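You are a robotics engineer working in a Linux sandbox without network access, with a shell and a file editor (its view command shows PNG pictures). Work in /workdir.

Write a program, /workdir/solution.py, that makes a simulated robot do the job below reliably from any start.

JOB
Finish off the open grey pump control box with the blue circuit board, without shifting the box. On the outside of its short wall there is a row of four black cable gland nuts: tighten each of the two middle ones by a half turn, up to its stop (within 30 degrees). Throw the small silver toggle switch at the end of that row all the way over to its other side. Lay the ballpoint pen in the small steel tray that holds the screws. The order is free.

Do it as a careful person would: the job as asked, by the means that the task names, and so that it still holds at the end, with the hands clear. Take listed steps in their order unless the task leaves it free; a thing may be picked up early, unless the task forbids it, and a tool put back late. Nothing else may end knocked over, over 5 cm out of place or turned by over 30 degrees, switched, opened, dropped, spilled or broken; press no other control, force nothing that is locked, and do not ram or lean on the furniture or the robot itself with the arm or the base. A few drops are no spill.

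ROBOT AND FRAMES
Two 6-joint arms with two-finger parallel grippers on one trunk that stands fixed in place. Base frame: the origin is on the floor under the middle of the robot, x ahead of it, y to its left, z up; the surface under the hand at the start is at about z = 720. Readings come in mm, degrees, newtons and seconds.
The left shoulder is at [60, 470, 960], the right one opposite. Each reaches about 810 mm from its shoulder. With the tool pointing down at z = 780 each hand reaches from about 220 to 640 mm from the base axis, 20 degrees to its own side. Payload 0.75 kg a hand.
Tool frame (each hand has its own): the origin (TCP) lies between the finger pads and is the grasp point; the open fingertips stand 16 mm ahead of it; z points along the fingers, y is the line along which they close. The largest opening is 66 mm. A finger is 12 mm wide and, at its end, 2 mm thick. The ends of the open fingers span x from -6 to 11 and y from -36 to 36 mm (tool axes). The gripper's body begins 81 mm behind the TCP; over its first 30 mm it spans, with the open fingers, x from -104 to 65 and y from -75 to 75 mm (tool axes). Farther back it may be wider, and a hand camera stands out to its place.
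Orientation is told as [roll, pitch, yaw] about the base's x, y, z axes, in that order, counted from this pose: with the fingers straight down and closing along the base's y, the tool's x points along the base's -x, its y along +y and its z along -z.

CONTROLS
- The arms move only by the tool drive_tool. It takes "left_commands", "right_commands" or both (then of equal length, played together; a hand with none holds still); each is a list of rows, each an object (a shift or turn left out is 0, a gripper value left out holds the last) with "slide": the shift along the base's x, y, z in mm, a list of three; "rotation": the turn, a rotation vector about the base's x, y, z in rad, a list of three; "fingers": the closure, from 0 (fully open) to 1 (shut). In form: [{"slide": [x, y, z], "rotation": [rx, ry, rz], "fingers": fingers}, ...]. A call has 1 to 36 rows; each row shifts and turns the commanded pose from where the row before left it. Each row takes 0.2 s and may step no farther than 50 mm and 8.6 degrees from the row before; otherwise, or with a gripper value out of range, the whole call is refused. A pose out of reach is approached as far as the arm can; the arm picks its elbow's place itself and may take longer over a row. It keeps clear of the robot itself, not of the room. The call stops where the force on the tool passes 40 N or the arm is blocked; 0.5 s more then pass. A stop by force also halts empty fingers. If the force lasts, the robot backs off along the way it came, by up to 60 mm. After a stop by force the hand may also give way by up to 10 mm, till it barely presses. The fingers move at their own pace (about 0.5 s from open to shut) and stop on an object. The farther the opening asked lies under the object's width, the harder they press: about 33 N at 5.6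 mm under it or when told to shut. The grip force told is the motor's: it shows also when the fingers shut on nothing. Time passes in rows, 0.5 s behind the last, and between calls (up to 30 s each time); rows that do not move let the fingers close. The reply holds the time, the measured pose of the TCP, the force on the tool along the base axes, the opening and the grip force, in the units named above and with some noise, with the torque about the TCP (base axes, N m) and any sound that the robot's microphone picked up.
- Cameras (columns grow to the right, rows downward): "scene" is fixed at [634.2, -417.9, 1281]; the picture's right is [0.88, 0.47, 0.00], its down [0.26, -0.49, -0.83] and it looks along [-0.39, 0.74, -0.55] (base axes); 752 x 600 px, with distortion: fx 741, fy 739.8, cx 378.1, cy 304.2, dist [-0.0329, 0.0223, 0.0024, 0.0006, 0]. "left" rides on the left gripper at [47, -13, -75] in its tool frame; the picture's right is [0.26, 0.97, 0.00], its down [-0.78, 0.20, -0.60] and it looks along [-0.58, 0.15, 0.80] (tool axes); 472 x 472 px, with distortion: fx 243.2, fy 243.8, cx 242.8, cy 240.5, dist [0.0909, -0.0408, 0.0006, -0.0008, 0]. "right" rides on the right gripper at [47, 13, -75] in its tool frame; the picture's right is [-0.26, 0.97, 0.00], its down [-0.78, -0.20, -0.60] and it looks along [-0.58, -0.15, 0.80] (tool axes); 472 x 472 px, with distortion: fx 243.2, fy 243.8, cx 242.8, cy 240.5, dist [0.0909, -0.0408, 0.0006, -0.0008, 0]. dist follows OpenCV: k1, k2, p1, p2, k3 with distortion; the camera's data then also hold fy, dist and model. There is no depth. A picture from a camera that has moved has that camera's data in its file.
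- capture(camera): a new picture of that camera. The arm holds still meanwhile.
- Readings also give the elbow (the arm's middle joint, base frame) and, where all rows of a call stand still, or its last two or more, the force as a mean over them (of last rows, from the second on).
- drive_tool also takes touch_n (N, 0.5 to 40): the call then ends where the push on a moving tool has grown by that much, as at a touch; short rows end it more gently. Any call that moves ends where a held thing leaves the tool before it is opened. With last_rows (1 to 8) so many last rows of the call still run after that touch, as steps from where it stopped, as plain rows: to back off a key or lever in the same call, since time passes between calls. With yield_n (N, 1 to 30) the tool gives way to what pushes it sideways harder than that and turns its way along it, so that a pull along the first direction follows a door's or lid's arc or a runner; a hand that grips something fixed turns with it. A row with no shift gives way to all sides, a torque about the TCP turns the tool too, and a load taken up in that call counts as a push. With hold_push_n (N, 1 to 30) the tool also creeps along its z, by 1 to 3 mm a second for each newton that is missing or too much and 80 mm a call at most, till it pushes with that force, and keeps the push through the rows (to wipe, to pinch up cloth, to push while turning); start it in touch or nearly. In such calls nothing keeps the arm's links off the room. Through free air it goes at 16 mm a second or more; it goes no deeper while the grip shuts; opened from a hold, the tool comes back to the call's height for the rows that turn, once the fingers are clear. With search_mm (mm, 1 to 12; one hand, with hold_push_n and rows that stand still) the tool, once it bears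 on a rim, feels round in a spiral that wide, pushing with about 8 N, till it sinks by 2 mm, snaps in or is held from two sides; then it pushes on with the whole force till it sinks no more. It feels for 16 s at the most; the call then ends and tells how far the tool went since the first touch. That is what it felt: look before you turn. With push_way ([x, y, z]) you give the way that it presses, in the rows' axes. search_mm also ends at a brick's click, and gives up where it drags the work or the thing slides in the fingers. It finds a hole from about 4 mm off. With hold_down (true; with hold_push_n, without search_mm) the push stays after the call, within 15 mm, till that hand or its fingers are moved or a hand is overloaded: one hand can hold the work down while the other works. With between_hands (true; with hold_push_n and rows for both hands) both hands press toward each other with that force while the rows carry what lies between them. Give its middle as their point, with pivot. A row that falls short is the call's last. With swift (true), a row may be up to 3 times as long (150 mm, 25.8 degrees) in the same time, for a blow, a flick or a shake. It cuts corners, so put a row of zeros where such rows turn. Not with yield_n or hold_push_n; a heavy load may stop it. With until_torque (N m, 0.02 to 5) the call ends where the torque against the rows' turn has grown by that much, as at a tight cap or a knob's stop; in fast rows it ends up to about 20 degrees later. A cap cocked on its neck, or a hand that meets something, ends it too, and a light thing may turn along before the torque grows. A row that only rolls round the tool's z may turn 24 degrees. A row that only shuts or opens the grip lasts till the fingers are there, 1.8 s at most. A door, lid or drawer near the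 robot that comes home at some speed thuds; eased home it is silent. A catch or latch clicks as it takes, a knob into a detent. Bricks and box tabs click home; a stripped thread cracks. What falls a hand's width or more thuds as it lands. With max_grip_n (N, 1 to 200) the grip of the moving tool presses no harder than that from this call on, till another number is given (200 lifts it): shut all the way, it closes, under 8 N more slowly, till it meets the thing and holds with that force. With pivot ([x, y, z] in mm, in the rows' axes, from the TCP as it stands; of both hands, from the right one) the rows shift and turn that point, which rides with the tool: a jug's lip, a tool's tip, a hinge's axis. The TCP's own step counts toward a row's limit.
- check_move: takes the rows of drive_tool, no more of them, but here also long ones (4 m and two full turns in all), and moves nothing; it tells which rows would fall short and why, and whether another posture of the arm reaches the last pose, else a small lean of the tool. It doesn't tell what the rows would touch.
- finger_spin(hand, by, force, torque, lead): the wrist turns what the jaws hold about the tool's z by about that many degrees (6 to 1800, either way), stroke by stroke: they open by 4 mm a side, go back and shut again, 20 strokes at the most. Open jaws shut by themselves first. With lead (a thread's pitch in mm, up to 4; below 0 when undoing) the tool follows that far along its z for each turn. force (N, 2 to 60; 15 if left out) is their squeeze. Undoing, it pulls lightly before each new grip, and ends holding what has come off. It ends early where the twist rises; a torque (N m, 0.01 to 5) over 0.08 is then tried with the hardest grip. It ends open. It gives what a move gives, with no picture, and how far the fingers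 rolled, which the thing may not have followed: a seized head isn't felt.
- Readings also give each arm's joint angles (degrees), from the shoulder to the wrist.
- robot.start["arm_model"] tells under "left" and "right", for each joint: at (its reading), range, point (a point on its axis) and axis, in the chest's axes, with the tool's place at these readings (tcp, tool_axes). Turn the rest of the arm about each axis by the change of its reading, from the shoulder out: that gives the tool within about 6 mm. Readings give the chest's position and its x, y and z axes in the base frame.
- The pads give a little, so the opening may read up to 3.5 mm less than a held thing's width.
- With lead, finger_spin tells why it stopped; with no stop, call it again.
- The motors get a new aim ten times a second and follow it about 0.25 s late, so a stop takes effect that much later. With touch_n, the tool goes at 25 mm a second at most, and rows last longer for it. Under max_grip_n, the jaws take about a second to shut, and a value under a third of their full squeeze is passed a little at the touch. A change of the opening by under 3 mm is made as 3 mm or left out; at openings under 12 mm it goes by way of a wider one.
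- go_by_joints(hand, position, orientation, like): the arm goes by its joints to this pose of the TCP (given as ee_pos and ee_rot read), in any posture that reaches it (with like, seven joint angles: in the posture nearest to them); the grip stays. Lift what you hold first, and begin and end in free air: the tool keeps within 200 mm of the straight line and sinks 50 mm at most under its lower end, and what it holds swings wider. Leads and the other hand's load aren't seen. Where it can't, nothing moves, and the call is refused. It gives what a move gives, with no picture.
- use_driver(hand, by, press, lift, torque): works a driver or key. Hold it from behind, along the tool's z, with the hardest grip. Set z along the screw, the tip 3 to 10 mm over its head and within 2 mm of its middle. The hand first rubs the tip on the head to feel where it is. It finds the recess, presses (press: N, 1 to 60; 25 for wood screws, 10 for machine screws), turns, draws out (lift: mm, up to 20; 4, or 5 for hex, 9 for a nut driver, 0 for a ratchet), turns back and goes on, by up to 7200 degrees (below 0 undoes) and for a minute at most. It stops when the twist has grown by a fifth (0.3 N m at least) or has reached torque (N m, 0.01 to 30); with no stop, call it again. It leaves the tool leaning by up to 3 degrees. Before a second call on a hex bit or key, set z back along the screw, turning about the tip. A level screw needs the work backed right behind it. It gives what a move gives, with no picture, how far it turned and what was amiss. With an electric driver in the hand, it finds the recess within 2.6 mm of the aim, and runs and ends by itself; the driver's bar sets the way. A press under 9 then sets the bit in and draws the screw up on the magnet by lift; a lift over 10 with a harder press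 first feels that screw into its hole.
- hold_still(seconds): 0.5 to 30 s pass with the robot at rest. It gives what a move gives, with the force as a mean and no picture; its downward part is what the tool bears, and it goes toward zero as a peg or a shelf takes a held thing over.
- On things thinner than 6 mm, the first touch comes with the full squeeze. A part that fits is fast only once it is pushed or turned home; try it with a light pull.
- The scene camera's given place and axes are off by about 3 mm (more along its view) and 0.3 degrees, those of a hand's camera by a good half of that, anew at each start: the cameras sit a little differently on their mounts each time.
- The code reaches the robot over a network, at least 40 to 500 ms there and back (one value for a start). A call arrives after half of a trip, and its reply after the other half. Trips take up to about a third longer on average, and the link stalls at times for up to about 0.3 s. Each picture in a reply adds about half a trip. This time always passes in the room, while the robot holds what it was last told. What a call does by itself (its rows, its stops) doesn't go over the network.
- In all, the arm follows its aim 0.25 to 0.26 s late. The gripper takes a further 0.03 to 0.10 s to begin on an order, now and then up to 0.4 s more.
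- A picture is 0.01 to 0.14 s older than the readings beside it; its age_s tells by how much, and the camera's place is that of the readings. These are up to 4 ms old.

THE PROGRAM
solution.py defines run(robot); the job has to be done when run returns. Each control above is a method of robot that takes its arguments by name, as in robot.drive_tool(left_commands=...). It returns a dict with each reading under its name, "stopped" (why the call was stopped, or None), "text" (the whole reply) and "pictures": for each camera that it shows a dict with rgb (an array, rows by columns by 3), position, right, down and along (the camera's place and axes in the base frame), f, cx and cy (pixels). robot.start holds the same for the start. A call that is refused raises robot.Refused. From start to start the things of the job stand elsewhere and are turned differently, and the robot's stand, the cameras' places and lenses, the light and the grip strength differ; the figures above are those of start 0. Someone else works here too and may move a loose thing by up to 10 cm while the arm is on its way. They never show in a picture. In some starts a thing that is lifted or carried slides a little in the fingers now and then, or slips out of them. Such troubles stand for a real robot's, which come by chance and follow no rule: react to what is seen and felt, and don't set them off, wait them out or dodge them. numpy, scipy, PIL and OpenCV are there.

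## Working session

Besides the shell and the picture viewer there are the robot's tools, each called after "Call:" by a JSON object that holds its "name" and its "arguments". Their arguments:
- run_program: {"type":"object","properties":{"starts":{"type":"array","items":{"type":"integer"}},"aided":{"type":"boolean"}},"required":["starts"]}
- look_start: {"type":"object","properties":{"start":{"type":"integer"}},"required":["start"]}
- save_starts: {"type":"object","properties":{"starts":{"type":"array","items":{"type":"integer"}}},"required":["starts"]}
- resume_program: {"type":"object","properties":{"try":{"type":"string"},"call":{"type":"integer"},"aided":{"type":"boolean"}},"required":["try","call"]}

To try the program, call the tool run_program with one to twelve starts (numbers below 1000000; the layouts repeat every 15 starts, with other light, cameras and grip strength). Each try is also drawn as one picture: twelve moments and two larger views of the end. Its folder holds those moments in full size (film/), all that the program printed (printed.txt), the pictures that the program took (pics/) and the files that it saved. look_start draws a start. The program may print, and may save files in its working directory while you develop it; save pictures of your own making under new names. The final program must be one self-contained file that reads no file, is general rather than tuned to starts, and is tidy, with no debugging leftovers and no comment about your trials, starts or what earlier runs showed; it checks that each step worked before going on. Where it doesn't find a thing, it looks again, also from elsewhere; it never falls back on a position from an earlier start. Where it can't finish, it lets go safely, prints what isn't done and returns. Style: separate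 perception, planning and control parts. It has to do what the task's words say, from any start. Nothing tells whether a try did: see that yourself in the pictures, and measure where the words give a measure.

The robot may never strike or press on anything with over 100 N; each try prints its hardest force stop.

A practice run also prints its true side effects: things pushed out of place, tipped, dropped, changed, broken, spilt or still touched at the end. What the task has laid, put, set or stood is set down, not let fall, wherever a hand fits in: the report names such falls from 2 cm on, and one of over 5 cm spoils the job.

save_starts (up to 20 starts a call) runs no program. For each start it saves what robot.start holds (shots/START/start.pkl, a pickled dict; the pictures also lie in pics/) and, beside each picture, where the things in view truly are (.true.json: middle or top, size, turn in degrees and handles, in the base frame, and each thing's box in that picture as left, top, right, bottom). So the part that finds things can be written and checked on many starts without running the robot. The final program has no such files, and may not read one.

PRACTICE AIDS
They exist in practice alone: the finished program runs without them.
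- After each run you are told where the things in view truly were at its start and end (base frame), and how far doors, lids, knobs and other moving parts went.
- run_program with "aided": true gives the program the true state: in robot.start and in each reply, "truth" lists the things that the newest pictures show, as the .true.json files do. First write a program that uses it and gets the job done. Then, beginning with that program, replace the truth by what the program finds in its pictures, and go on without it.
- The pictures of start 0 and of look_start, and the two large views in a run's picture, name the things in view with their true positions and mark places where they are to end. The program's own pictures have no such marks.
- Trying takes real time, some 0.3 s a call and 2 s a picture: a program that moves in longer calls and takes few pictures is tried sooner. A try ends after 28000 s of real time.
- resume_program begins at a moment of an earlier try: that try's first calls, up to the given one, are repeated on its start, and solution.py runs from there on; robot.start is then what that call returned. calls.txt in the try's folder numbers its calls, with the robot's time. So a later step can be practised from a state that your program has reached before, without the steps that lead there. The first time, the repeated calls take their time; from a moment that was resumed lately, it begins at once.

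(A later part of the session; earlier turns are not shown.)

```bash
cd /workdir; wc -l src/*.py; cat build.sh; cat src/j_job.py
```

```text
  205 src/a_geometry.py
  209 src/b_edges.py
  146 src/c_models.py
  174 src/d_things.py
  124 src/e_estimate.py
  200 src/f_planning.py
  117 src/g_penplan.py
  262 src/h_control.py
  323 src/j_job.py
 1760 total
#!/bin/bash
# usage: build.sh [replacement for the job's run()]
cd /workdir; cat src/*.py > lib.py; cat lib.py $1 > solution.py


# ======================================================================================
# The job
# ======================================================================================

HALF_TURN = 180.0
OVERTURN = 20.0      # by which the fingers slip on round a nut that has met its stop
NUT_SQUEEZE = 3.0    # newtons: enough to turn a nut, too little to drag the box
PEN_SQUEEZE = 25.0
ATTEMPTS = 6


def best_hand(plan):
    """The hand for which plan(hand) gives the best result."""
    merits = {hand: result.merit for hand in HANDS if (result := plan(hand))}
    if not merits:
        raise StepFailed("neither hand reaches it")
    return max(merits, key=merits.get)


def required(plan):
    if plan is None:
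        raise StepFailed("the hand does not reach it")
    return plan


def view_wall(rig, arm, point, distance, dip, aside=0):
    """Look at a point of the gland wall, and from other places if the first does not do."""
    for farther, steeper in ((0, 0), (40, 12), (15, -8)):
        arm.travel(rig.planner.wall_view(arm.hand, point, distance + farther, dip + steeper, aside), FULL_OPENING)
        if view := rig.look(arm.hand, "box", needed=False):
            return view
    raise StepFailed("the gland wall is not seen")


def close_in(rig, arm, tool, standoff, opening=None):
    """Come up to a standoff from a pose in the box's frame, with a look from farther out first."""
    for factor in (2.5, 1):
        station = rig.estimate.pose("box") @ shift(factor * standoff) @ tool
        if factor == 1 or rig.planner.freedom(arm.hand, station) > JOINT_RESERVE:
            arm.travel(station, opening)
            rig.look(arm.hand, "box")


class NutTurner:
    """Tightens one gland nut stroke by stroke, keeping count of the turn that is still to go."""

    def __init__(self, rig, gland):
        self.rig, self.gland, self.task = rig, gland, f"tighten the {gland.name}"
        self.middle = np.array([-gland.hex_end, gland.y, 0.0])
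        self.arm = self.plan = None
        self.to_go = HALF_TURN

    def attempt(self):
        self.rig.find("box", self._approach)
        self.plan = required(self.rig.planner.strokes(self.arm.hand, self.gland))
        if self.to_go > 0:
            self._work()
        self.to_go = self._seen_shortfall()
        if self.to_go:
            raise StepFailed(f"it seems to be {self.to_go:.0f} degrees from its stop")

    def _approach(self):
        self.arm = self.rig.take(best_hand(lambda hand: self.rig.planner.strokes(hand, self.gland)))
        for distance in (140, 70):
            view_wall(self.rig, self.arm, self.middle, distance, 55)

    def _seen_shortfall(self):
        """How far the flats stand from where the stop would leave them; 0 if no view objects."""
        angles = (nut_angle(*view_wall(self.rig, self.arm, self.middle, *view), self.gland)
                  for view in ((55, 55, 0), (85, 55, 0), (55, 62, -25), (55, 62, 25)))
        clear = itertools.islice((angle for angle in angles if angle is not None), 2)
        shortfalls = [(self.gland.stop_angle - angle) % 60 for angle in clear]
        return max(shortfalls) if shortfalls and all(15 < rest < 45 for rest in shortfalls) else 0

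    def _grip_pose(self, angle, offset=(0, 0, 0)):
        return self.rig.estimate.pose("box") @ shift(offset) @ nut_grip(self.gland, self.plan.attitude, angle)

    def _next_stroke(self):
        """The flat to take, and the angles at which the fingers take it and leave it."""
        first, last = self.plan.first, self.plan.last
        earliest = min(first - 10, last - 75)
        flat = earliest + (self.gland.stop_angle - self.to_go - earliest) % 60
        start = max(flat, first)
        return flat, start, np.clip(flat + self.to_go + OVERTURN, start + 8, last)

    def _holds(self):
        return -2 < self.arm.opening() - self.gland.flats < 6

    def _stroke(self):
        """Roll back, grip, roll on and let go; the angle at which the fingers end."""
        arm = self.arm
        flat, start, end = self._next_stroke()
        arm.roll_towards(self._grip_pose(start))
        self.rig.look(arm.hand, "box", needed=False)
        if arm.settle(self._grip_pose(start)):
            arm.grip(0, NUT_SQUEEZE)
        if self._holds():
            arm.roll_towards(self._grip_pose(end), free=False)
        reached = grip_angle(inverse(self.rig.estimate.pose("box")) @ arm.tool())
        if self._holds():
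            self.to_go -= reached - flat
        arm.grip(nut_opening(self.gland))
        self.rig.estimate.loosen("box", [0.7, 0.7, 0, 0.2])
        self.rig.look(arm.hand, "box", needed=False)
        return reached

    def _work(self):
        """Go in, make the strokes that take the nut to its stop, and come out again."""
        arm, angle = self.arm, self._next_stroke()[1]
        standoff = -26 * self.plan.attitude[:3, 2] * [1, 1, 0.4]
        close_in(self.rig, arm, nut_grip(self.gland, self.plan.attitude, angle), standoff, nut_opening(self.gland))
        arm.settle(self._grip_pose(angle, standoff), 1.5)
        try:
            arm.move(self._grip_pose(angle), pace=4)
            for _ in range(12):
                angle = self._stroke()
                if self.to_go < -OVERTURN / 2:
                    return
                arm.settle(self._grip_pose(angle), 1.8)
            raise StepFailed("the fingers keep slipping off it")
        finally:
            arm.move(self._grip_pose(angle, standoff), nut_opening(self.gland), pace=4)


class ToggleThrower:
    """Pushes the toggle's lever through its middle detent to the stop on the other side."""

    task = "throw the toggle switch"

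    def __init__(self, rig):
        self.rig = rig
        self.origin = None

    def attempt(self):
        rig = self.rig
        arm = rig.find("box", self._approach)
        if self.origin is None:
            self.origin = UP if self._seen_position(arm) > 0 else DOWN
        self._push(arm, required(rig.planner.toggle_push(arm.hand, self.origin)))
        if self._seen_position(arm) * self.origin > -0.75:
            raise StepFailed("its lever is not seen at the other side")

    def _approach(self):
        arm = self.rig.take(best_hand(lambda hand: self.rig.planner.toggle_push(hand, self.origin or UP)))
        view_wall(self.rig, arm, GLAND_ROW + 30 * Y_AXIS, 120, 50)
        return arm

    def _seen_position(self, arm):
        point = TOGGLE_PIVOT - [8, 8, 0]
        evidence = sum(lever_evidence(*view_wall(self.rig, arm, point, *view))
                       for view in ((50, 30, 25), (45, 36, 38), (60, 28, 45)))
        return LEVER_POSITIONS[evidence.argmax()]

    def _push(self, arm, push):
        """The arm is soft, so the aim runs on well past the stop while the tips are kept on line."""
        def placed(tool, offset=(0, 0, 0)):
            return self.rig.estimate.pose("box") @ shift(offset) @ tool

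        standoff, lead = -25 * push.start[:3, 2] * [1, 1, 0.4], np.zeros(3)
        arm.grip(0, NUT_SQUEEZE)
        close_in(self.rig, arm, push.start, standoff)
        try:
            arm.move(placed(push.start), pace=4)
            self.rig.look(arm.hand, "box", needed=False)
            arm.settle(placed(push.start), 1.2)
            for tool in poses_between(push.start, shift(-12 * self.origin * Z_AXIS) @ push.end, TOGGLE_PIVOT, 11):
                arm.move(placed(tool, lead), pace=2, free=False)
                miss = apply(tool, TIPS) - apply(inverse(self.rig.estimate.pose("box")), arm.tips())
                lead = np.clip(lead + 0.6 * miss, -3, 3) * [1, 1, 0]
        finally:
            arm.move(placed(push.start), pace=4)
            arm.move(placed(push.start, standoff), pace=4)


class PenMover:
    """Takes the pen from the bench and lays it in the tray."""

    task = "lay the pen in the tray"
    VIEW_DISTANCES = (130, 175, 95)

    def __init__(self, rig):
        self.rig, self.estimate = rig, rig.estimate
        self.arm = None
        self.touched = False

    def attempt(self):
        rig = self.rig
        if self._seen_in_tray():
            return
        rig.find("pen", lambda: self._view_from_above("pen"))
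        if self.touched and well_inside(inverse(self.estimate.pose("tray")) @ self.estimate.pose("pen")):
            return
        self.arm = rig.take(best_hand(lambda hand: PenPlanner(rig.planner, hand).errand()))
        planner = PenPlanner(rig.planner, self.arm.hand)
        errand = required(planner.errand())
        if well_inside(errand.release):
            self._view("tray", errand.release @ errand.grip)
        self._view("pen", errand.grip)
        errand = required(planner.errand())
        try:
            self._pick(errand)
            self._carry(errand)
            if well_inside(errand.release):
                self._look_out(planner.lookouts(errand))
                self._lay(errand)
            else:
                self._set_down(self.estimate.pose("tray") @ errand.release @ errand.grip)
        finally:
            if self._holds():
                self._put_back(errand)
        if not self._seen_in_tray():
            raise StepFailed("it is not seen in the tray")

    def _view(self, thing, tool=None):
        """Look at a thing from above, or with the hand turned like a tool pose in its frame."""
        pose = self.estimate.pose(thing)
        like = None if tool is None else pose @ tool
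        for distance in self.VIEW_DISTANCES:
            if view := self.rig.planner.bench_view(self.arm.hand, pose[:3, 3], distance, like):
                self.arm.travel(view.tool, FULL_OPENING)
                if sight := self.rig.look(self.arm.hand, thing, needed=False):
                    return sight
        raise StepFailed(f"the {thing} is not seen where it should be")

    def _view_from_above(self, thing):
        point, distance = self.estimate.pose(thing)[:3, 3], self.VIEW_DISTANCES[0]
        self.arm = self.rig.take(best_hand(lambda hand: self.rig.planner.bench_view(hand, point, distance)))
        return self._view(thing)

    def _seen_in_tray(self):
        """Find the tray and the way round its screws lie; whether the pen has arrived in it."""
        sight = self.rig.find("tray", lambda: self._view_from_above("tray"))
        if heads_side(*sight) < 0:
            self.estimate.turn_round("tray")
        return self.touched and pen_in_tray(*sight)

    def _holds(self):
        return PEN_RADIUS < self.arm.opening() < 3 * PEN_RADIUS and self.arm.reading("grasp_force") > 4

    def _check_hold(self):
        if not self._holds():
            raise StepFailed("it is not between the fingers")

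    def _pick(self, errand):
        arm = self.arm

        def backed_off(distance):
            return self.estimate.pose("pen") @ errand.grip @ shift(-distance * Z_AXIS)

        arm.travel(backed_off(PEN_STANDOFF), PEN_OPENING)
        self.rig.look(arm.hand, "pen")
        arm.move(backed_off(20), pace=4)
        self.rig.look(arm.hand, "pen", needed=False)
        arm.settle(backed_off(20), 1.5)
        self.touched = True
        arm.move(shift(-0.5 * Z_AXIS) @ backed_off(0), pace=3, free=False)
        arm.relax()
        arm.grip(0, PEN_SQUEEZE)
        arm.move(shift(CARRY_LIFT * Z_AXIS) @ backed_off(0), pace=5)
        self._check_hold()

    def _carry(self, errand):
        arrived = self.arm.trace(errand.way)
        self._check_hold()
        if not arrived:
            raise StepFailed("the arm was stopped on its way")

    def _look_out(self, lookouts):
        """Make sure that the tray is still there."""
        for tool in lookouts:
            self.arm.move(tool)
            self._check_hold()
            if self.rig.look(self.arm.hand, "tray", needed=False):
                return
        self.rig.look("scene", "tray")

    def _lay(self, errand):
        arm, grip = self.arm, errand.grip

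        def above(height):
            return shift(height * Z_AXIS) @ self.estimate.pose("tray") @ errand.release @ grip

        for _ in range(2):
            grip = seen_grip(self.rig.capture(arm.hand), self.estimate.mounts[arm.hand], grip)
            arm.move(above(19), pace=4)
            self._check_hold()
            self.rig.look(arm.hand, "tray", needed=False)
        if not arm.settle(above(19), 1.5):
            raise StepFailed("the hand does not come to rest over the tray")
        self._check_hold()
        self._set_down(above(0))

    def _set_down(self, tool):
        self.arm.move(tool, pace=3, free=False)
        self.arm.relax()
        self.arm.grip(PEN_RELEASE)
        self.arm.move(shift(10 * Z_AXIS) @ tool @ shift(-35 * Z_AXIS), pace=4)

    def _put_back(self, errand):
        """Return the pen to where it lay, so that the hand is free again."""
        nearest = np.argmin([np.linalg.norm((tool - self.arm.tool())[:3, 3]) for tool in errand.way])
        self.arm.move(errand.way[nearest])
        self.arm.trace(errand.way[nearest::-1])
        self._set_down(self.estimate.pose("pen") @ errand.grip)


def run(robot):
    rig = Rig(robot)
    steps = [NutTurner(rig, GLANDS[1]), NutTurner(rig, GLANDS[2]), ToggleThrower(rig), PenMover(rig)]
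    tasks = [(step.task, step.attempt) for step in steps]
    tasks += [(f"take the {hand} hand clear", functools.partial(rig.park, hand)) for hand in HANDS]
    for task, attempt in tasks:
        for _ in range(ATTEMPTS):
            try:
                attempt()
                break
            except (StepFailed, robot.Refused, ValueError, cv2.error) as failure:
                reason = failure
                rig.recover()
        else:
            print(f"Not done: {task}: {reason}.")
```

```bash
cd /workdir; cat src/d_things.py
```

```text
# ======================================================================================
# Perception: things on the bench
# ======================================================================================

def rim_outline(_picture=None, _camera=None):
    """The bright rim of the box round its gland end, with the bosses in the corners."""
    edges = []
    for side, y in zip((-1, 1), RIM_Y):
        boss = np.array([RIM_X[0] + BOSS_RADIUS, y - side * BOSS_RADIUS, RIM_Z])
        facing = side * 135
        edges += [arc(boss, BOSS_RADIUS - 0.5, facing - 45, facing + 45, 8),
                  arc(boss, BOSS_RADIUS - 1, facing + 125, facing + 235, 12),
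                  arc(boss, BOSS_HOLE_RADIUS, 360, 30, 12)]
        for inset, sense in ((0, -side), (RIM_WIDTH, side)):
            ends = [[x, y - side * inset, RIM_Z] for x in (boss[0] + BOSS_RADIUS, 110)]
            edges.append(straight_edge(*ends[::sense], 18))
    for inset, sense in ((0, -1), (RIM_WIDTH, 1)):
        ends = [[RIM_X[0] + inset, y, RIM_Z] for y in np.add(RIM_Y, [2 * BOSS_RADIUS, -2 * BOSS_RADIUS])]
        edges.append(straight_edge(*ends[::sense], 30))
    return joined(edges)


def tray_outline(_picture=None, _camera=None):
    """The rim of the tray, which is colder in colour than the wood round it."""
    corners = [arc(np.r_[(TRAY_HALF_SIZE - TRAY_CORNER_RADIUS) * signs, 0], TRAY_CORNER_RADIUS,
                   90 - 90 * k, -90 * k, 9)
               for k, signs in enumerate(((1, 1), (1, -1), (-1, -1), (-1, 1)))]
    return joined(corners + [straight_edge(one.points[-1], other.points[0], 24)
                             for one, other in zip(corners, corners[1:] + corners[:1])])


def pen_surface(camera, along, across):
    """Points on the side of the pen that faces the camera, or beside the pen."""
    along, across = (part[..., None] for part in np.broadcast_arrays(along, across))
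    towards = unit(camera[:3, 3] * [0, 1, 1])
    bulge = np.sqrt(np.maximum(np.interp(along, *PEN_PROFILE.T) ** 2 - across ** 2, 0))
    return along * X_AXIS + across * np.cross(towards, X_AXIS) + bulge * towards


def pen_outline(_picture=None, camera=shift(500 * Z_AXIS)):
    """The pen's flanks, which are dark up to the barrel, and the ends of its ring and sleeve."""
    def edge(points, signed):
        return Outline(points, unit(np.gradient(points, axis=0)), np.broadcast_to(signed, len(points)))

    along = np.r_[-65:-55:2, -51:-22:1.5, -18:58:4, 63, 67]
    edges = [edge(pen_surface(camera, along, side * np.interp(along, *PEN_PROFILE.T))[::side],
                  along[::side] < PEN_SLEEVE[1]) for side in (-1, 1)]
    edges += [edge(pen_surface(camera, x, np.linspace(3, -3, count)[::sense]), True)
              for x, sense, count in ((PEN_RING[0], 1, 6), (PEN_RING[1], -1, 6), (PEN_SLEEVE[1], 1, 10))]
    return joined(edges + [edge(pen_surface(camera, PEN_HALF_LENGTH, np.linspace(-1, 1, 3)), False)])


def sleeve_contrast(picture, camera):
    """By how much the pen's sleeve is darker than the least bright of the four things round it."""
    def levels(along, across):
        points = pen_surface(camera, np.array(along, float)[:, None], np.array(across, float))
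        return np.log(10 + picture.brightness(picture.project(camera, points))).mean(1)

    core, length = np.linspace(-2.5, 2.5, 6), np.arange(PEN_SLEEVE[0] + 4, PEN_SLEEVE[1] - 3)
    sleeve = levels(length, core)
    ring = levels(np.arange(-2, 2.1, 0.5) + np.mean(PEN_RING), core).max()
    cone = levels(PEN_RING[0] - np.arange(2, 5), core).min()
    barrel = levels(PEN_SLEEVE[1] + np.arange(3, 14), core).mean()
    sides = [np.median(levels(length, side * np.arange(6, 9)) - sleeve) for side in (-1, 1)]
    return min(ring - sleeve[:6].mean(), 2 * (ring - cone), barrel - sleeve[-8:].mean(),
               np.mean(sides) + min(sides))


def pen_likeness(picture, camera, x, y, yaw):
    """How much a grey streak looks like the pen: ends on the wood, a black grip, a light barrel.

    Gives the place near by at which the score is highest.
    """
    along, across = np.meshgrid(np.arange(-110.0, 111), np.arange(-19.0, 20))
    body = np.clip(np.interp(along, *PEN_PROFILE.T, -9, -9) + 1.5 - np.abs(across), 0, 2)
    shading = body * np.where(along < PEN_SLEEVE[1], 1, np.abs(across) / 8 - 0.3)

    def correlation(patch, template):
        relief = np.median(patch[np.abs(across[:, 0]) > 8], axis=0) - patch
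        return cv2.matchTemplate(relief, template[3:-3, 20:-20].astype(np.float32), cv2.TM_CCOEFF_NORMED)

    pose = shift([x, y, HEIGHTS["pen"]]) @ turn(Z_AXIS * yaw)
    pixels = picture.project(camera, apply(pose, np.stack([along, across, 0 * along], axis=-1)))
    patch = np.log(12 + cv2.remap(picture.rgb, pixels.astype(np.float32), None, cv2.INTER_LINEAR))
    warmth, light = patch[..., 0] - patch[..., 2], patch.mean(2)
    _, score, _, (column, row) = cv2.minMaxLoc(correlation(warmth, body) + correlation(light, shading))
    axis = np.s_[row + 14:row + 19, column:column + 181]
    step = np.median(light[axis].max(0)[75:135]) - np.median(light[axis].max(0)[38:66])
    blueness = max(0, -0.05 - np.median(warmth[axis][:, 30:150]))
    score = (score * np.clip(0.5 + step, 0, 1) - 3 * blueness) * picture.shows(pixels[axis]).mean()
    return Place(score, *apply(pose, [column - 20, row - 3, 0])[:2], yaw)


def heads_side(picture, camera):
    """1 if the screws' heads lie towards the tray's x, else -1: the side whose pattern repeats."""
    strengths = []
    for side in (-1, 1):
        y, across, x = np.meshgrid(SCREW_ROWS, np.arange(-10.0, 11), side * np.arange(16.0, 23), indexing="ij")
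        points = np.stack([x, y + across, 0 * x - 8], axis=-1)
        levels = np.log(10 + picture.brightness(picture.project(camera, points))).mean(2)
        strengths.append(np.median(levels - levels.mean(1, keepdims=True), axis=0).std())
    return 1 if strengths[1] > strengths[0] else -1


def box_places(picture, camera):
    """Rims, ranked by how well they fit and by whether the glands stand beside them."""
    places, spread = [], np.diag(np.square([5, 5, 5, 1.5, 1.5, 2]))
    for score, x, y, yaw in search_bench(picture, camera, rim_outline(), HEIGHTS["box"], np.arange(-90, 91, 2.5), 6):
        guess = inverse(shift([x, y, HEIGHTS["box"]]) @ turn(Z_AXIS * yaw)) @ camera
        rim = fit_outline(picture, rim_outline, GLAND_ROW, guess, spread, guess, (4, 3, 2, 2))
        glands = fit_outline(picture, gland_outline, GLAND_ROW, rim.camera, spread / 25, rim.camera, (2, 2))
        places.append(Place((score + rim.support + 2 * glands.support) / 4, x, y, yaw))
    return sorted(places, reverse=True)


def tray_places(picture, camera):
    return search_bench(picture.by_warmth(), camera, tray_outline(), HEIGHTS["tray"], range(0, 180, 4), 2)


def pen_places(picture, camera):
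    streaks = search_bench(picture.by_warmth(), camera, pen_outline(), HEIGHTS["pen"], range(0, 180, 3), 60)
    return sorted((max(pen_likeness(picture, camera, x, y, yaw + flip) for flip in (0, 180))
                   for _, x, y, yaw in streaks), reverse=True)[:2]


def is_box(_picture, match):
    return match.support > 0.3


def is_tray(picture, match):
    """A weak match counts unless the picture shows the tray clearly somewhere else."""
    if not 0.35 < match.support < 0.7:
        return match.support >= 0.7
    middle = BENCH_GRID.mean((0, 1))
    place = tray_places(picture, shift([*middle, HEIGHTS["tray"]]) @ match.camera)[0]
    return place.score < MODELS["tray"].clear_score or np.linalg.norm(middle - place[1:3]) < 15


def is_pen(picture, match, least=0.48):
    return match.support + sleeve_contrast(picture, match.camera) > least


def well_inside(pen):
    """Whether a pen, given in the tray's frame, has its middle well inside the rim."""
    return np.all(np.abs(pen[:2, 3]) < TRAY_HALF_SIZE - 12)


def pen_in_tray(picture, camera):
    """Whether a picture of the tray from above shows the pen in it."""
    tray = shift([*BENCH_GRID.mean((0, 1)), 0])
    dark_end, spread = subset(pen_outline(), pen_outline().signed), np.diag(np.square([4, 4, 5, 0.5, 8, 4]))
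    for _, x, y, yaw in search_bench(picture, tray @ camera, dark_end, 0, range(0, 360, 5), 15):
        guess = inverse(shift([x, y, 0]) @ turn(Z_AXIS * yaw)) @ tray @ camera
        match = best_match(picture, pen_outline, ORIGIN, guess, spread)
        if well_inside(camera @ inverse(match.camera)) and is_pen(picture, match, 0.7):
            return True
    return False


def seen_grip(picture, mount, grip):
    """The tool in the frame of the pen that it holds, which may have slid from the given grip."""
    match = best_match(picture, pen_outline, ORIGIN, grip @ mount, np.diag(np.square([6, 0.7, 2, 0.3, 5, 1])))
    return match.camera @ inverse(mount) if is_pen(picture, match, 0.6) else grip


# How a thing is found: its likeliest places in an overview and the score that leaves little
# doubt; its outline, the point that matters most, the grey in which its edges show best, and
# the test of a close match.
Model = namedtuple("Model", "places clear_score outline centre prepare convinces")
MODELS = {"box": Model(box_places, 0.41, box_outline, GLAND_ROW, lambda picture: picture, is_box),
          "tray": Model(tray_places, 0.48, tray_outline, ORIGIN, lambda picture: picture.by_warmth(), is_tray),
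          "pen": Model(pen_places, 1.1, pen_outline, ORIGIN, lambda picture: picture, is_pen)}
```

```bash
cd /workdir; cat src/a_geometry.py src/b_edges.py
```

```text
"""Finish the pump control box: tighten two gland nuts, throw the toggle, put the pen away.

Parts of this file:
  geometry    poses, arm kinematics and the shapes of the hand and of the things
  perception  outlines fitted to pictures, and a filter that merges them
  planning    choice of hand, views and grips by reach and clearance
  control     moves that allow for joint friction, and moves guided by the hand camera
  job         the three steps, each with its checks

Lengths are in mm.  Angles are in degrees.  A pose is a 4 x 4 matrix.
"""
import copy
import functools
import itertools
from collections import namedtuple

import cv2
import numpy as np
from scipy.ndimage import gaussian_filter1d, map_coordinates, median_filter, uniform_filter1d
from scipy.spatial.transform import Rotation


class StepFailed(Exception):
    """A step of the job cannot be finished."""


# ======================================================================================
# Geometry
# ======================================================================================

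ORIGIN = np.zeros(3)
X_AXIS, Y_AXIS, Z_AXIS = np.eye(3)
HANDS = ("left", "right")
BENCH_Z = 720.0


def unit(v):
    v = np.asarray(v, float)
    return v / (np.linalg.norm(v, axis=-1, keepdims=True) + 1e-12)


def wrap(angle, period=360.0):
    return (angle + period / 2) % period - period / 2


def shift(vector):
    pose = np.eye(4)
    pose[:3, 3] = vector
    return pose


def turn(rotation_vector):
    pose = np.eye(4)
    pose[:3, :3] = cv2.Rodrigues(np.radians(rotation_vector, dtype=float))[0]
    return pose


def inverse(pose):
    result = np.eye(4)
    result[:3, :3] = pose[:3, :3].T
    result[:3, 3] = -pose[:3, 3] @ pose[:3, :3]
    return result


def apply(pose, points):
    return np.asarray(points, float) @ pose[:3, :3].T + pose[:3, 3]


def nudged(pose, step, centre):
    """The pose turned by step[3:] about centre, then shifted by step[:3]."""
    return shift(centre + step[:3]) @ turn(step[3:]) @ shift(-centre) @ pose


def step_between(pose, other, centre):
    """The step with which nudged() takes pose to other."""
    motion = other @ inverse(pose)
    return np.r_[apply(motion, centre) - centre,
                 Rotation.from_matrix(motion[:3, :3]).as_rotvec(degrees=True)]


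def poses_between(start, end, centre, count):
    """Even steps from one pose to another, with the point centre on a straight line."""
    step = step_between(start, end, centre)
    return [nudged(start, step * (k + 1) / count, centre) for k in range(count)]


class Kinematics:
    """A six-joint arm with a spherical wrist; its sizes come from the robot's arm model."""

    def __init__(self, start, hand):
        model = start["arm_model"][hand]
        chest = np.array(start["chest position"])
        at, points = np.delete(model["at"], 2), np.delete(model["point"], 2, 0) + chest
        self.limits = np.delete(model["range"], 2, 0)
        self.sense = np.sign(model["axis"][0][2])
        self.shoulder = points[1]
        self.upper = np.linalg.norm(points[2] - points[1])
        self.fore = np.linalg.norm(points[4] - points[2])
        self.hand = np.linalg.norm(model["tcp"] + chest - points[4])
        self.crank = np.degrees(np.arccos((points[2] - points[1])[2] / self.upper)) - at[1]

    def _frames(self, q):
        links = (shift(self.shoulder) @ turn(Z_AXIS * self.sense * q[0]),
                 turn(Y_AXIS * (q[1] + self.crank)),
                 shift(Z_AXIS * self.upper) @ turn(Y_AXIS * (q[2] - self.crank)),
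                 shift(Z_AXIS * self.fore) @ turn(Z_AXIS * self.sense * q[3]),
                 turn(Y_AXIS * q[4]),
                 turn(Z_AXIS * self.sense * q[5]) @ shift(Z_AXIS * self.hand))
        return np.array(list(itertools.accumulate(links, np.matmul)))

    def tool(self, q):
        return self._frames(q)[-1]

    def joints(self, tool):
        """Joint angles for a tool pose, elbow up; None beyond the arm's length."""
        wrist = tool[:3, 3] - tool[:3, 2] * self.hand - self.shoulder
        cosine = (wrist @ wrist - self.upper ** 2 - self.fore ** 2) / (2 * self.upper * self.fore)
        if abs(cosine) >= 1:
            return None
        bend, heading = np.arccos(cosine), np.arctan2(wrist[1], wrist[0])
        lean = (np.arctan2(np.hypot(*wrist[:2]), wrist[2])
                - np.arctan2(self.fore * np.sin(bend), self.upper + self.fore * cosine))
        forearm = turn(Z_AXIS * np.degrees(heading)) @ turn(Y_AXIS * np.degrees(lean + bend))
        m = forearm[:3, :3].T @ tool[:3, :3]
        q = np.degrees([self.sense * heading, lean, bend,
                        self.sense * np.arctan2(m[1, 2], m[0, 2]),
                        np.arccos(np.clip(m[2, 2], -1, 1)),
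                        self.sense * np.arctan2(m[2, 1], -m[2, 0])])
        return q + [0, -self.crank, self.crank, 0, 0, 0]

    def jacobian(self, q, point=np.zeros(3)):
        """Shift of a point of the tool, and turn of the tool, per degree of each joint."""
        frames = self._frames(q)
        axes = frames[range(6), :3, [2, 1, 1, 2, 1, 2]]
        axes[[0, 3, 5]] *= self.sense
        return np.c_[np.radians(np.cross(axes, apply(frames[-1], point) - frames[:, :3, 3])), axes].T

    def freedom(self, q):
        """Degrees left to the nearest joint limit, straight elbow or straight wrist."""
        if q is None:
            return -np.inf
        return min(np.min(q - self.limits[:, 0]), np.min(self.limits[:, 1] - q),
                   q[2] - self.crank - 16, q[4] - 8)


# The hand, in the tool frame.  A finger is a wedge that widens from its tip backwards.
FULL_OPENING = 66.0
TIPS = np.array([3.4, 0.0, 16.15])
HAND_BLOCKS = (((-28, 28), (-75, 75), (-103, -81)),     # finger rail
               ((-108, -35), (-22, 22), (-135, -95)),   # bracket
               ((30, 65), (-28, 28), (-100, -72)),      # camera
               ((-40, 40), (-40, 40), (-240, -105)))    # wrist
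PLATFORM = ((-400, 175), (-650, 650), (775, 835))       # the robot's top plate, in the base frame


def finger_section(side, opening, back):
    """The four corners of a finger's cross-section, so far back from its tip."""
    return np.array([[x, side * (opening / 2 + y), TIPS[2] - back]
                     for x in (-1.46 - 0.356 * back, 8.23 + 0.206 * back)
                     for y in (0.097 * back, 2.83 + 0.413 * back)])


# The box.  Origin: on the gland wall, on the axis of the largest gland; x into the box, z up.
# stop_angle tells where a flat of the nut faces at its stop, clockwise from the top.
Gland = namedtuple("Gland", "name y flange_radius flats hex_end length nose_radius stop_angle")
GLANDS = (Gland("first gland nut", -30.9, 11.1, 17.2, 17.4, 23.7, 6.5, None),
          Gland("large middle gland nut", 0.0, 19.15, 31.0, 22.4, 32.1, 10.6, 21.0),
          Gland("small middle gland nut", 35.8, 15.0, 24.0, 19.5, 27.0, 8.7, 8.0),
          Gland("last gland nut", 60.6, 10.8, 16.6, 17.0, 22.4, 5.7, None))
FLANGE_THICKNESS, HEX_START = 4.3, 8.4
GLAND_HEIGHT = 47.0
RIM_Z, RIM_X, RIM_Y, RIM_WIDTH = 31.4, (-1.85, 278.2), (-64.5, 114.5), 5.35
BOSS_RADIUS, BOSS_HOLE_RADIUS = 11.0, 2.3
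TOGGLE_PIVOT = np.array([-10.5, 78.7, 11.0])
TOGGLE_LENGTH, TOGGLE_RADIUS, TOGGLE_THROW, TOGGLE_BUSH_RADIUS = 22.0, 2.7, 25.0, 9.0
UP, DOWN = 1, -1


def gland_slices(gland):
    """Discs that enclose a gland: from and to how far out of the wall, and how wide."""
    dome = np.linspace(gland.hex_end, gland.length, 4)
    radii = gland.nose_radius + (gland.flats / 2 - gland.nose_radius) * np.array([1.0, 0.9, 0.6])
    return [(0, FLANGE_THICKNESS, gland.flange_radius), (HEX_START, gland.hex_end, 0.577 * gland.flats),
            *zip(dome, dome[1:], radii)]


def toggle_lever(position):
    """The lever's pose when thrown UP or DOWN; it runs from the pivot along its z."""
    return shift(TOGGLE_PIVOT) @ turn(Y_AXIS * (position * TOGGLE_THROW - 90))


# The tray.  Origin: in the middle of its rim; y along its long sides, x towards the screws' heads.
TRAY_HALF_SIZE, TRAY_CORNER_RADIUS, TRAY_HEIGHT, TRAY_SHEET = np.array([45.0, 55.0]), 13.0, 16.0, 1.5
SCREW_ROWS = (-34.5, -11.5, 11.5, 34.5)
SCREW_SHANKS = ((-16, 11), (-42, 42), (-16, -8))
SCREW_HEADS = ((11, 23), (-42, 42), (-16, -3))

# The pen.  Origin: in the middle of its axis; x from the point to the button.
PEN_RADIUS = 5.0
PEN_PROFILE = np.array([(-67, 0.9), (-54.4, 4.3), (-52.7, 4.6), (-21.3, 4.6), (15, 4.9), (59.5, 3.7),
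                        (60, 2.1), (69, 2.1)])
PEN_HALF_LENGTH = 69.0
PEN_RING, PEN_SLEEVE = (-54.4, -52.7), (-52.7, -21.3)   # a bright ring, then black rubber

HEIGHTS = {"box": BENCH_Z + GLAND_HEIGHT, "tray": BENCH_Z + TRAY_HEIGHT, "pen": BENCH_Z + PEN_RADIUS}

# ======================================================================================
# Perception: outlines in pictures
# ======================================================================================

# Points on the edges of a model, the edges' directions there, and for each point whether the
# picture is known to grow brighter towards the edge's left.
Outline = namedtuple("Outline", "points tangents signed")
Match = namedtuple("Match", "camera information support strain")
Place = namedtuple("Place", "score x y yaw")


def joined(outlines):
    return Outline(*(np.concatenate(part) for part in zip(*outlines)))


def subset(outline, keep):
    return Outline(*(part[keep] for part in outline))


def straight_edge(start, end, count, signed=True):
    return Outline(np.linspace(start, end, count),
                   np.tile(unit(np.subtract(end, start)), (count, 1)), np.full(count, signed))


def arc(centre, radius, first, last, count):
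    """A level, round edge between two angles."""
    angles = np.radians(np.linspace(first, last, count))
    spokes = np.c_[np.cos(angles), np.sin(angles), np.zeros(count)]
    return Outline(centre + radius * spokes, np.sign(last - first) * np.cross(Z_AXIS, spokes),
                   np.ones(count, bool))


class Picture:
    """A picture with its lens; one from a hand also keeps the arm's joints and opening."""

    def __init__(self, name, data, joints=None, opening=None):
        self.name, self.joints, self.opening = name, joints, opening
        self.rgb = np.asarray(data["rgb"], np.float32)
        self.grey = self.rgb.mean(2)
        self.size = np.array(self.grey.shape[::-1])
        self.focal = np.array([data["f"], data.get("fy", data["f"])])
        self.middle = np.array([data["cx"], data["cy"]])
        self.distortion = np.array(data.get("dist", np.zeros(5)), float)
        self.told_pose = shift(data["position"])
        self.told_pose[:3, :3] = Rotation.from_matrix(
            np.column_stack([data["right"], data["down"], data["along"]])).as_matrix()
        self.covered = np.zeros(self.grey.shape, np.uint8)

    def by_warmth(self):
        """The same picture with a grey in which wood is light and steel is dark, in sun or shade."""
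        result = copy.copy(self)
        result.grey = 100 * ((self.rgb[..., 0] + 12) / (self.rgb[..., 2] + 12)) ** 2
        return result

    def project(self, camera, points):
        local = apply(inverse(camera), points)
        depth = np.maximum(local[..., 2], 1.0)
        x, y = local[..., 0] / depth, local[..., 1] / depth
        k1, k2, p1, p2, k3 = self.distortion
        r2 = np.minimum(x * x + y * y, 2.0)
        gain = 1 + r2 * (k1 + r2 * (k2 + r2 * k3)) + 2 * np.clip(p1 * y + p2 * x, -0.01, 0.01)
        return np.stack([x * gain + p2 * r2, y * gain + p1 * r2], -1) * self.focal + self.middle

    def ray(self, camera, pixel):
        flat = ((pixel - self.middle) / self.focal).reshape(1, 1, 2)
        flat = cv2.undistortPoints(flat, np.eye(3), self.distortion).ravel()
        return unit(camera[:3, :3] @ np.r_[flat, 1.0])

    def shows(self, pixels):
        inside = np.all((pixels > 3) & (pixels < self.size - 4), axis=-1)
        at = np.clip(pixels, 0, self.size - 1).round().astype(int)
        return inside & (self.covered[at[..., 1], at[..., 0]] == 0)

    def cover(self, camera, corners):
        """Leave out what a convex body hides."""
        hull = cv2.convexHull(self.project(camera, corners).round().astype(np.int32))
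        cv2.fillConvexPoly(self.covered, hull, 1)
        cv2.polylines(self.covered, [hull], True, 1, 7)

    def cover_fingers(self, mount):
        self.covered[:] = 0
        for side in (-1, 1):
            sections = [finger_section(side, self.opening, back) for back in (0, 25, 55, 62, 76)]
            self.cover(mount, np.vstack(sections[:3]))
            self.cover(mount, np.vstack(sections[2:] + [sections[3] + [6, 0, 0],
                                                        sections[4] + [8, 0, 0]]))

    def brightness(self, pixels):
        return map_coordinates(self.grey, [pixels[..., 1], pixels[..., 0]], order=1, mode="nearest")

    def edge_frames(self, camera, outline):
        """Where the outline's points lie in the picture, and the edges' normals there."""
        pixels = self.project(camera, outline.points)
        along = unit(self.project(camera, outline.points + 0.1 * outline.tangents) - pixels)
        return pixels, np.c_[along[:, 1], -along[:, 0]]

    def find_edges(self, camera, outline, reach):
        """The nearest clear edge across each point of the outline: place, normal and weight."""
        pixels, normals = self.edge_frames(camera, outline)
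        steps = np.arange(-reach - 1, reach + 1.01, 0.25)
        across = pixels[:, None] + normals[:, None] * steps[:, None]
        along = np.c_[-normals[:, 1], normals[:, 0]][:, None]
        profile = np.mean([self.brightness(across + k * along) for k in (-1, 0, 1)], axis=0)
        slope = 4 * gaussian_filter1d(profile, 3, axis=1, order=1, mode="nearest")
        slope = np.where(outline.signed[:, None], slope, np.abs(slope))
        peak = (slope >= np.roll(slope, 1, 1)) & (slope >= np.roll(slope, -1, 1))
        peak[:, :3] = peak[:, -3:] = False
        contrast = peak * slope / (gaussian_filter1d(profile, 4, axis=1) + 10)
        best = np.argmax(np.minimum(contrast, 0.12) * np.exp(-0.5 * (steps / reach) ** 2), axis=1)
        weight = np.clip((contrast[np.arange(len(best)), best] - 0.02) / 0.05, 0, 1)
        found = pixels + normals * steps[best, None]
        return found, normals, weight * self.shows(pixels) * self.shows(found)


def fit_outline(picture, model, centre, expected, spread, guess, reaches):
    """Move the camera, in the model's frame, until the model's outline lies on edges.

    expected and spread are the camera's pose and its covariance (of a step about centre) as
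    known without this picture; guess is the pose to begin with.
    """
    stiffness = np.linalg.inv(spread)
    step = step_between(expected, guess, centre)
    for reach in reaches:
        outline = model(picture, nudged(expected, step, centre))
        found, normals, weight = picture.find_edges(nudged(expected, step, centre), outline, reach)

        def misses(trial):
            pixels = picture.project(nudged(expected, trial, centre), outline.points)
            return np.sum((pixels - found) * normals, axis=1)

        for _ in range(3):
            miss = misses(step)
            slopes = np.column_stack([misses(step + 0.01 * e) - miss for e in np.eye(6)]) / 0.01
            trust = 0.4 * weight / (1 + (miss / max(0.6, reach / 3)) ** 2)
            information = slopes.T @ (slopes * trust[:, None])
            step = step - np.linalg.solve(information + stiffness,
                                          slopes.T @ (trust * miss) + stiffness @ step)
    camera = nudged(expected, step, centre)
    shown = picture.shows(picture.project(camera, outline.points)).sum()
    support = np.sum(weight * np.exp(-0.5 * misses(step) ** 2)) / max(shown, 0.4 * len(weight))
    return Match(camera, information, support, step @ stiffness @ step)


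def likely_cameras(picture, model, centre, expected, spread, count):
    """Coarse search over the camera's aim, roll and distance: the best few poses, and each distance's best."""
    sight = centre - expected[:3, 3]
    distance, way = np.linalg.norm(sight), unit(sight)
    scale = picture.focal[0] / distance
    span = int(np.clip(1.6 * scale * np.sqrt(np.linalg.eigvalsh(spread[:3, :3])[-1]), 5, 50))
    rolls = int(min(3 * np.sqrt(way @ spread[3:, 3:] @ way) / 2, 7))
    depths = int(min(3 * np.sqrt(way @ spread[:3, :3] @ way) / distance / 0.035, 7))

    down, right = np.gradient(cv2.GaussianBlur(np.log(picture.grey + 10), (0, 0), 2))
    usable = (1 - cv2.dilate(picture.covered, np.ones((5, 5)))) / (np.hypot(right, down) + 0.03)
    right, down = (np.pad(g * usable, 4 * span) for g in (right, down))
    outline = model(picture, expected)
    outline = subset(outline, np.flatnonzero(outline.signed)[::max(1, outline.signed.sum() // 110)])

    ranked = []
    for roll, depth in itertools.product(range(-rolls, rolls + 1), range(-depths, depths + 1)):
        camera = nudged(expected, np.r_[0.035 * depth * sight, 2 * roll * way], centre)
        pixels, normals = picture.edge_frames(camera, outline)
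        votes = np.zeros((2 * span + 1, 2 * span + 1), np.float32)
        for (u, v), (nu, nv) in zip(pixels.round().astype(int) + 2 * span, normals):
            if 0 <= u < picture.size[0] + 4 * span and 0 <= v < picture.size[1] + 4 * span:
                window = np.s_[v:v + 4 * span + 1:2, u:u + 4 * span + 1:2]
                votes += right[window] * nu + down[window] * nv
        _, score, _, place = cv2.minMaxLoc(votes)
        ranked.append((score, depth, camera, 2 * (np.array(place) - span)))
    cameras, taken = [], set()
    for _, depth, camera, offset in sorted(ranked, key=lambda entry: -entry[0]):
        if len(cameras) < count or depth not in taken:
            seen = picture.ray(camera, picture.project(camera, centre) + offset)
            cameras.append(nudged(camera, np.r_[0, 0, 0, np.degrees(np.cross(seen, way))], camera[:3, 3]))
            taken.add(depth)
    return cameras


BENCH_CELL = 2.0
BENCH_GRID = np.stack(np.meshgrid(np.arange(120, 900, BENCH_CELL), np.arange(-560, 560, BENCH_CELL),
                                  indexing="ij"), axis=-1)


def search_bench(picture, camera, outline, height, yaws, count):
    """Slide and turn a flat outline over the bench; the best few places."""
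    pixels = picture.project(camera, np.insert(BENCH_GRID, 2, height + outline.points[:, 2].mean(), -1))
    slopes = np.gradient(cv2.GaussianBlur(np.log(picture.brightness(pixels) + 10), (0, 0), 0.8))
    usable = cv2.erode(picture.shows(pixels).astype(np.float32), np.ones((5, 5)))
    slopes = [slope * usable / (np.hypot(*slopes) + 0.05) for slope in slopes]
    reach = int(np.hypot(*outline.points.T[:2]).max() / BENCH_CELL) + 2

    scores, turns = np.zeros(usable.shape, np.float32), np.zeros(usable.shape)
    for yaw in yaws:
        pose = turn(Z_AXIS * yaw)
        cells = (apply(pose, outline.points)[:, :2] / BENCH_CELL).round().astype(int) + reach
        stencil = np.zeros((2 * reach + 1, 2 * reach + 1, 2), np.float32)
        np.add.at(stencil, tuple(cells.T), apply(pose, np.cross(Z_AXIS, outline.tangents))[:, :2])
        votes = sum(cv2.filter2D(slope, -1, stencil[..., k] / len(cells), borderType=cv2.BORDER_CONSTANT)
                    for k, slope in enumerate(slopes))
        turns[votes > scores] = yaw
        scores = np.maximum(scores, votes)

    places = []
    for _ in range(count):
        cell = np.unravel_index(scores.argmax(), scores.shape)
        places.append(Place(scores[cell], *BENCH_GRID[cell], turns[cell]))
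        scores[np.linalg.norm(BENCH_GRID - BENCH_GRID[cell], axis=-1) < 40] = 0
    return places
```

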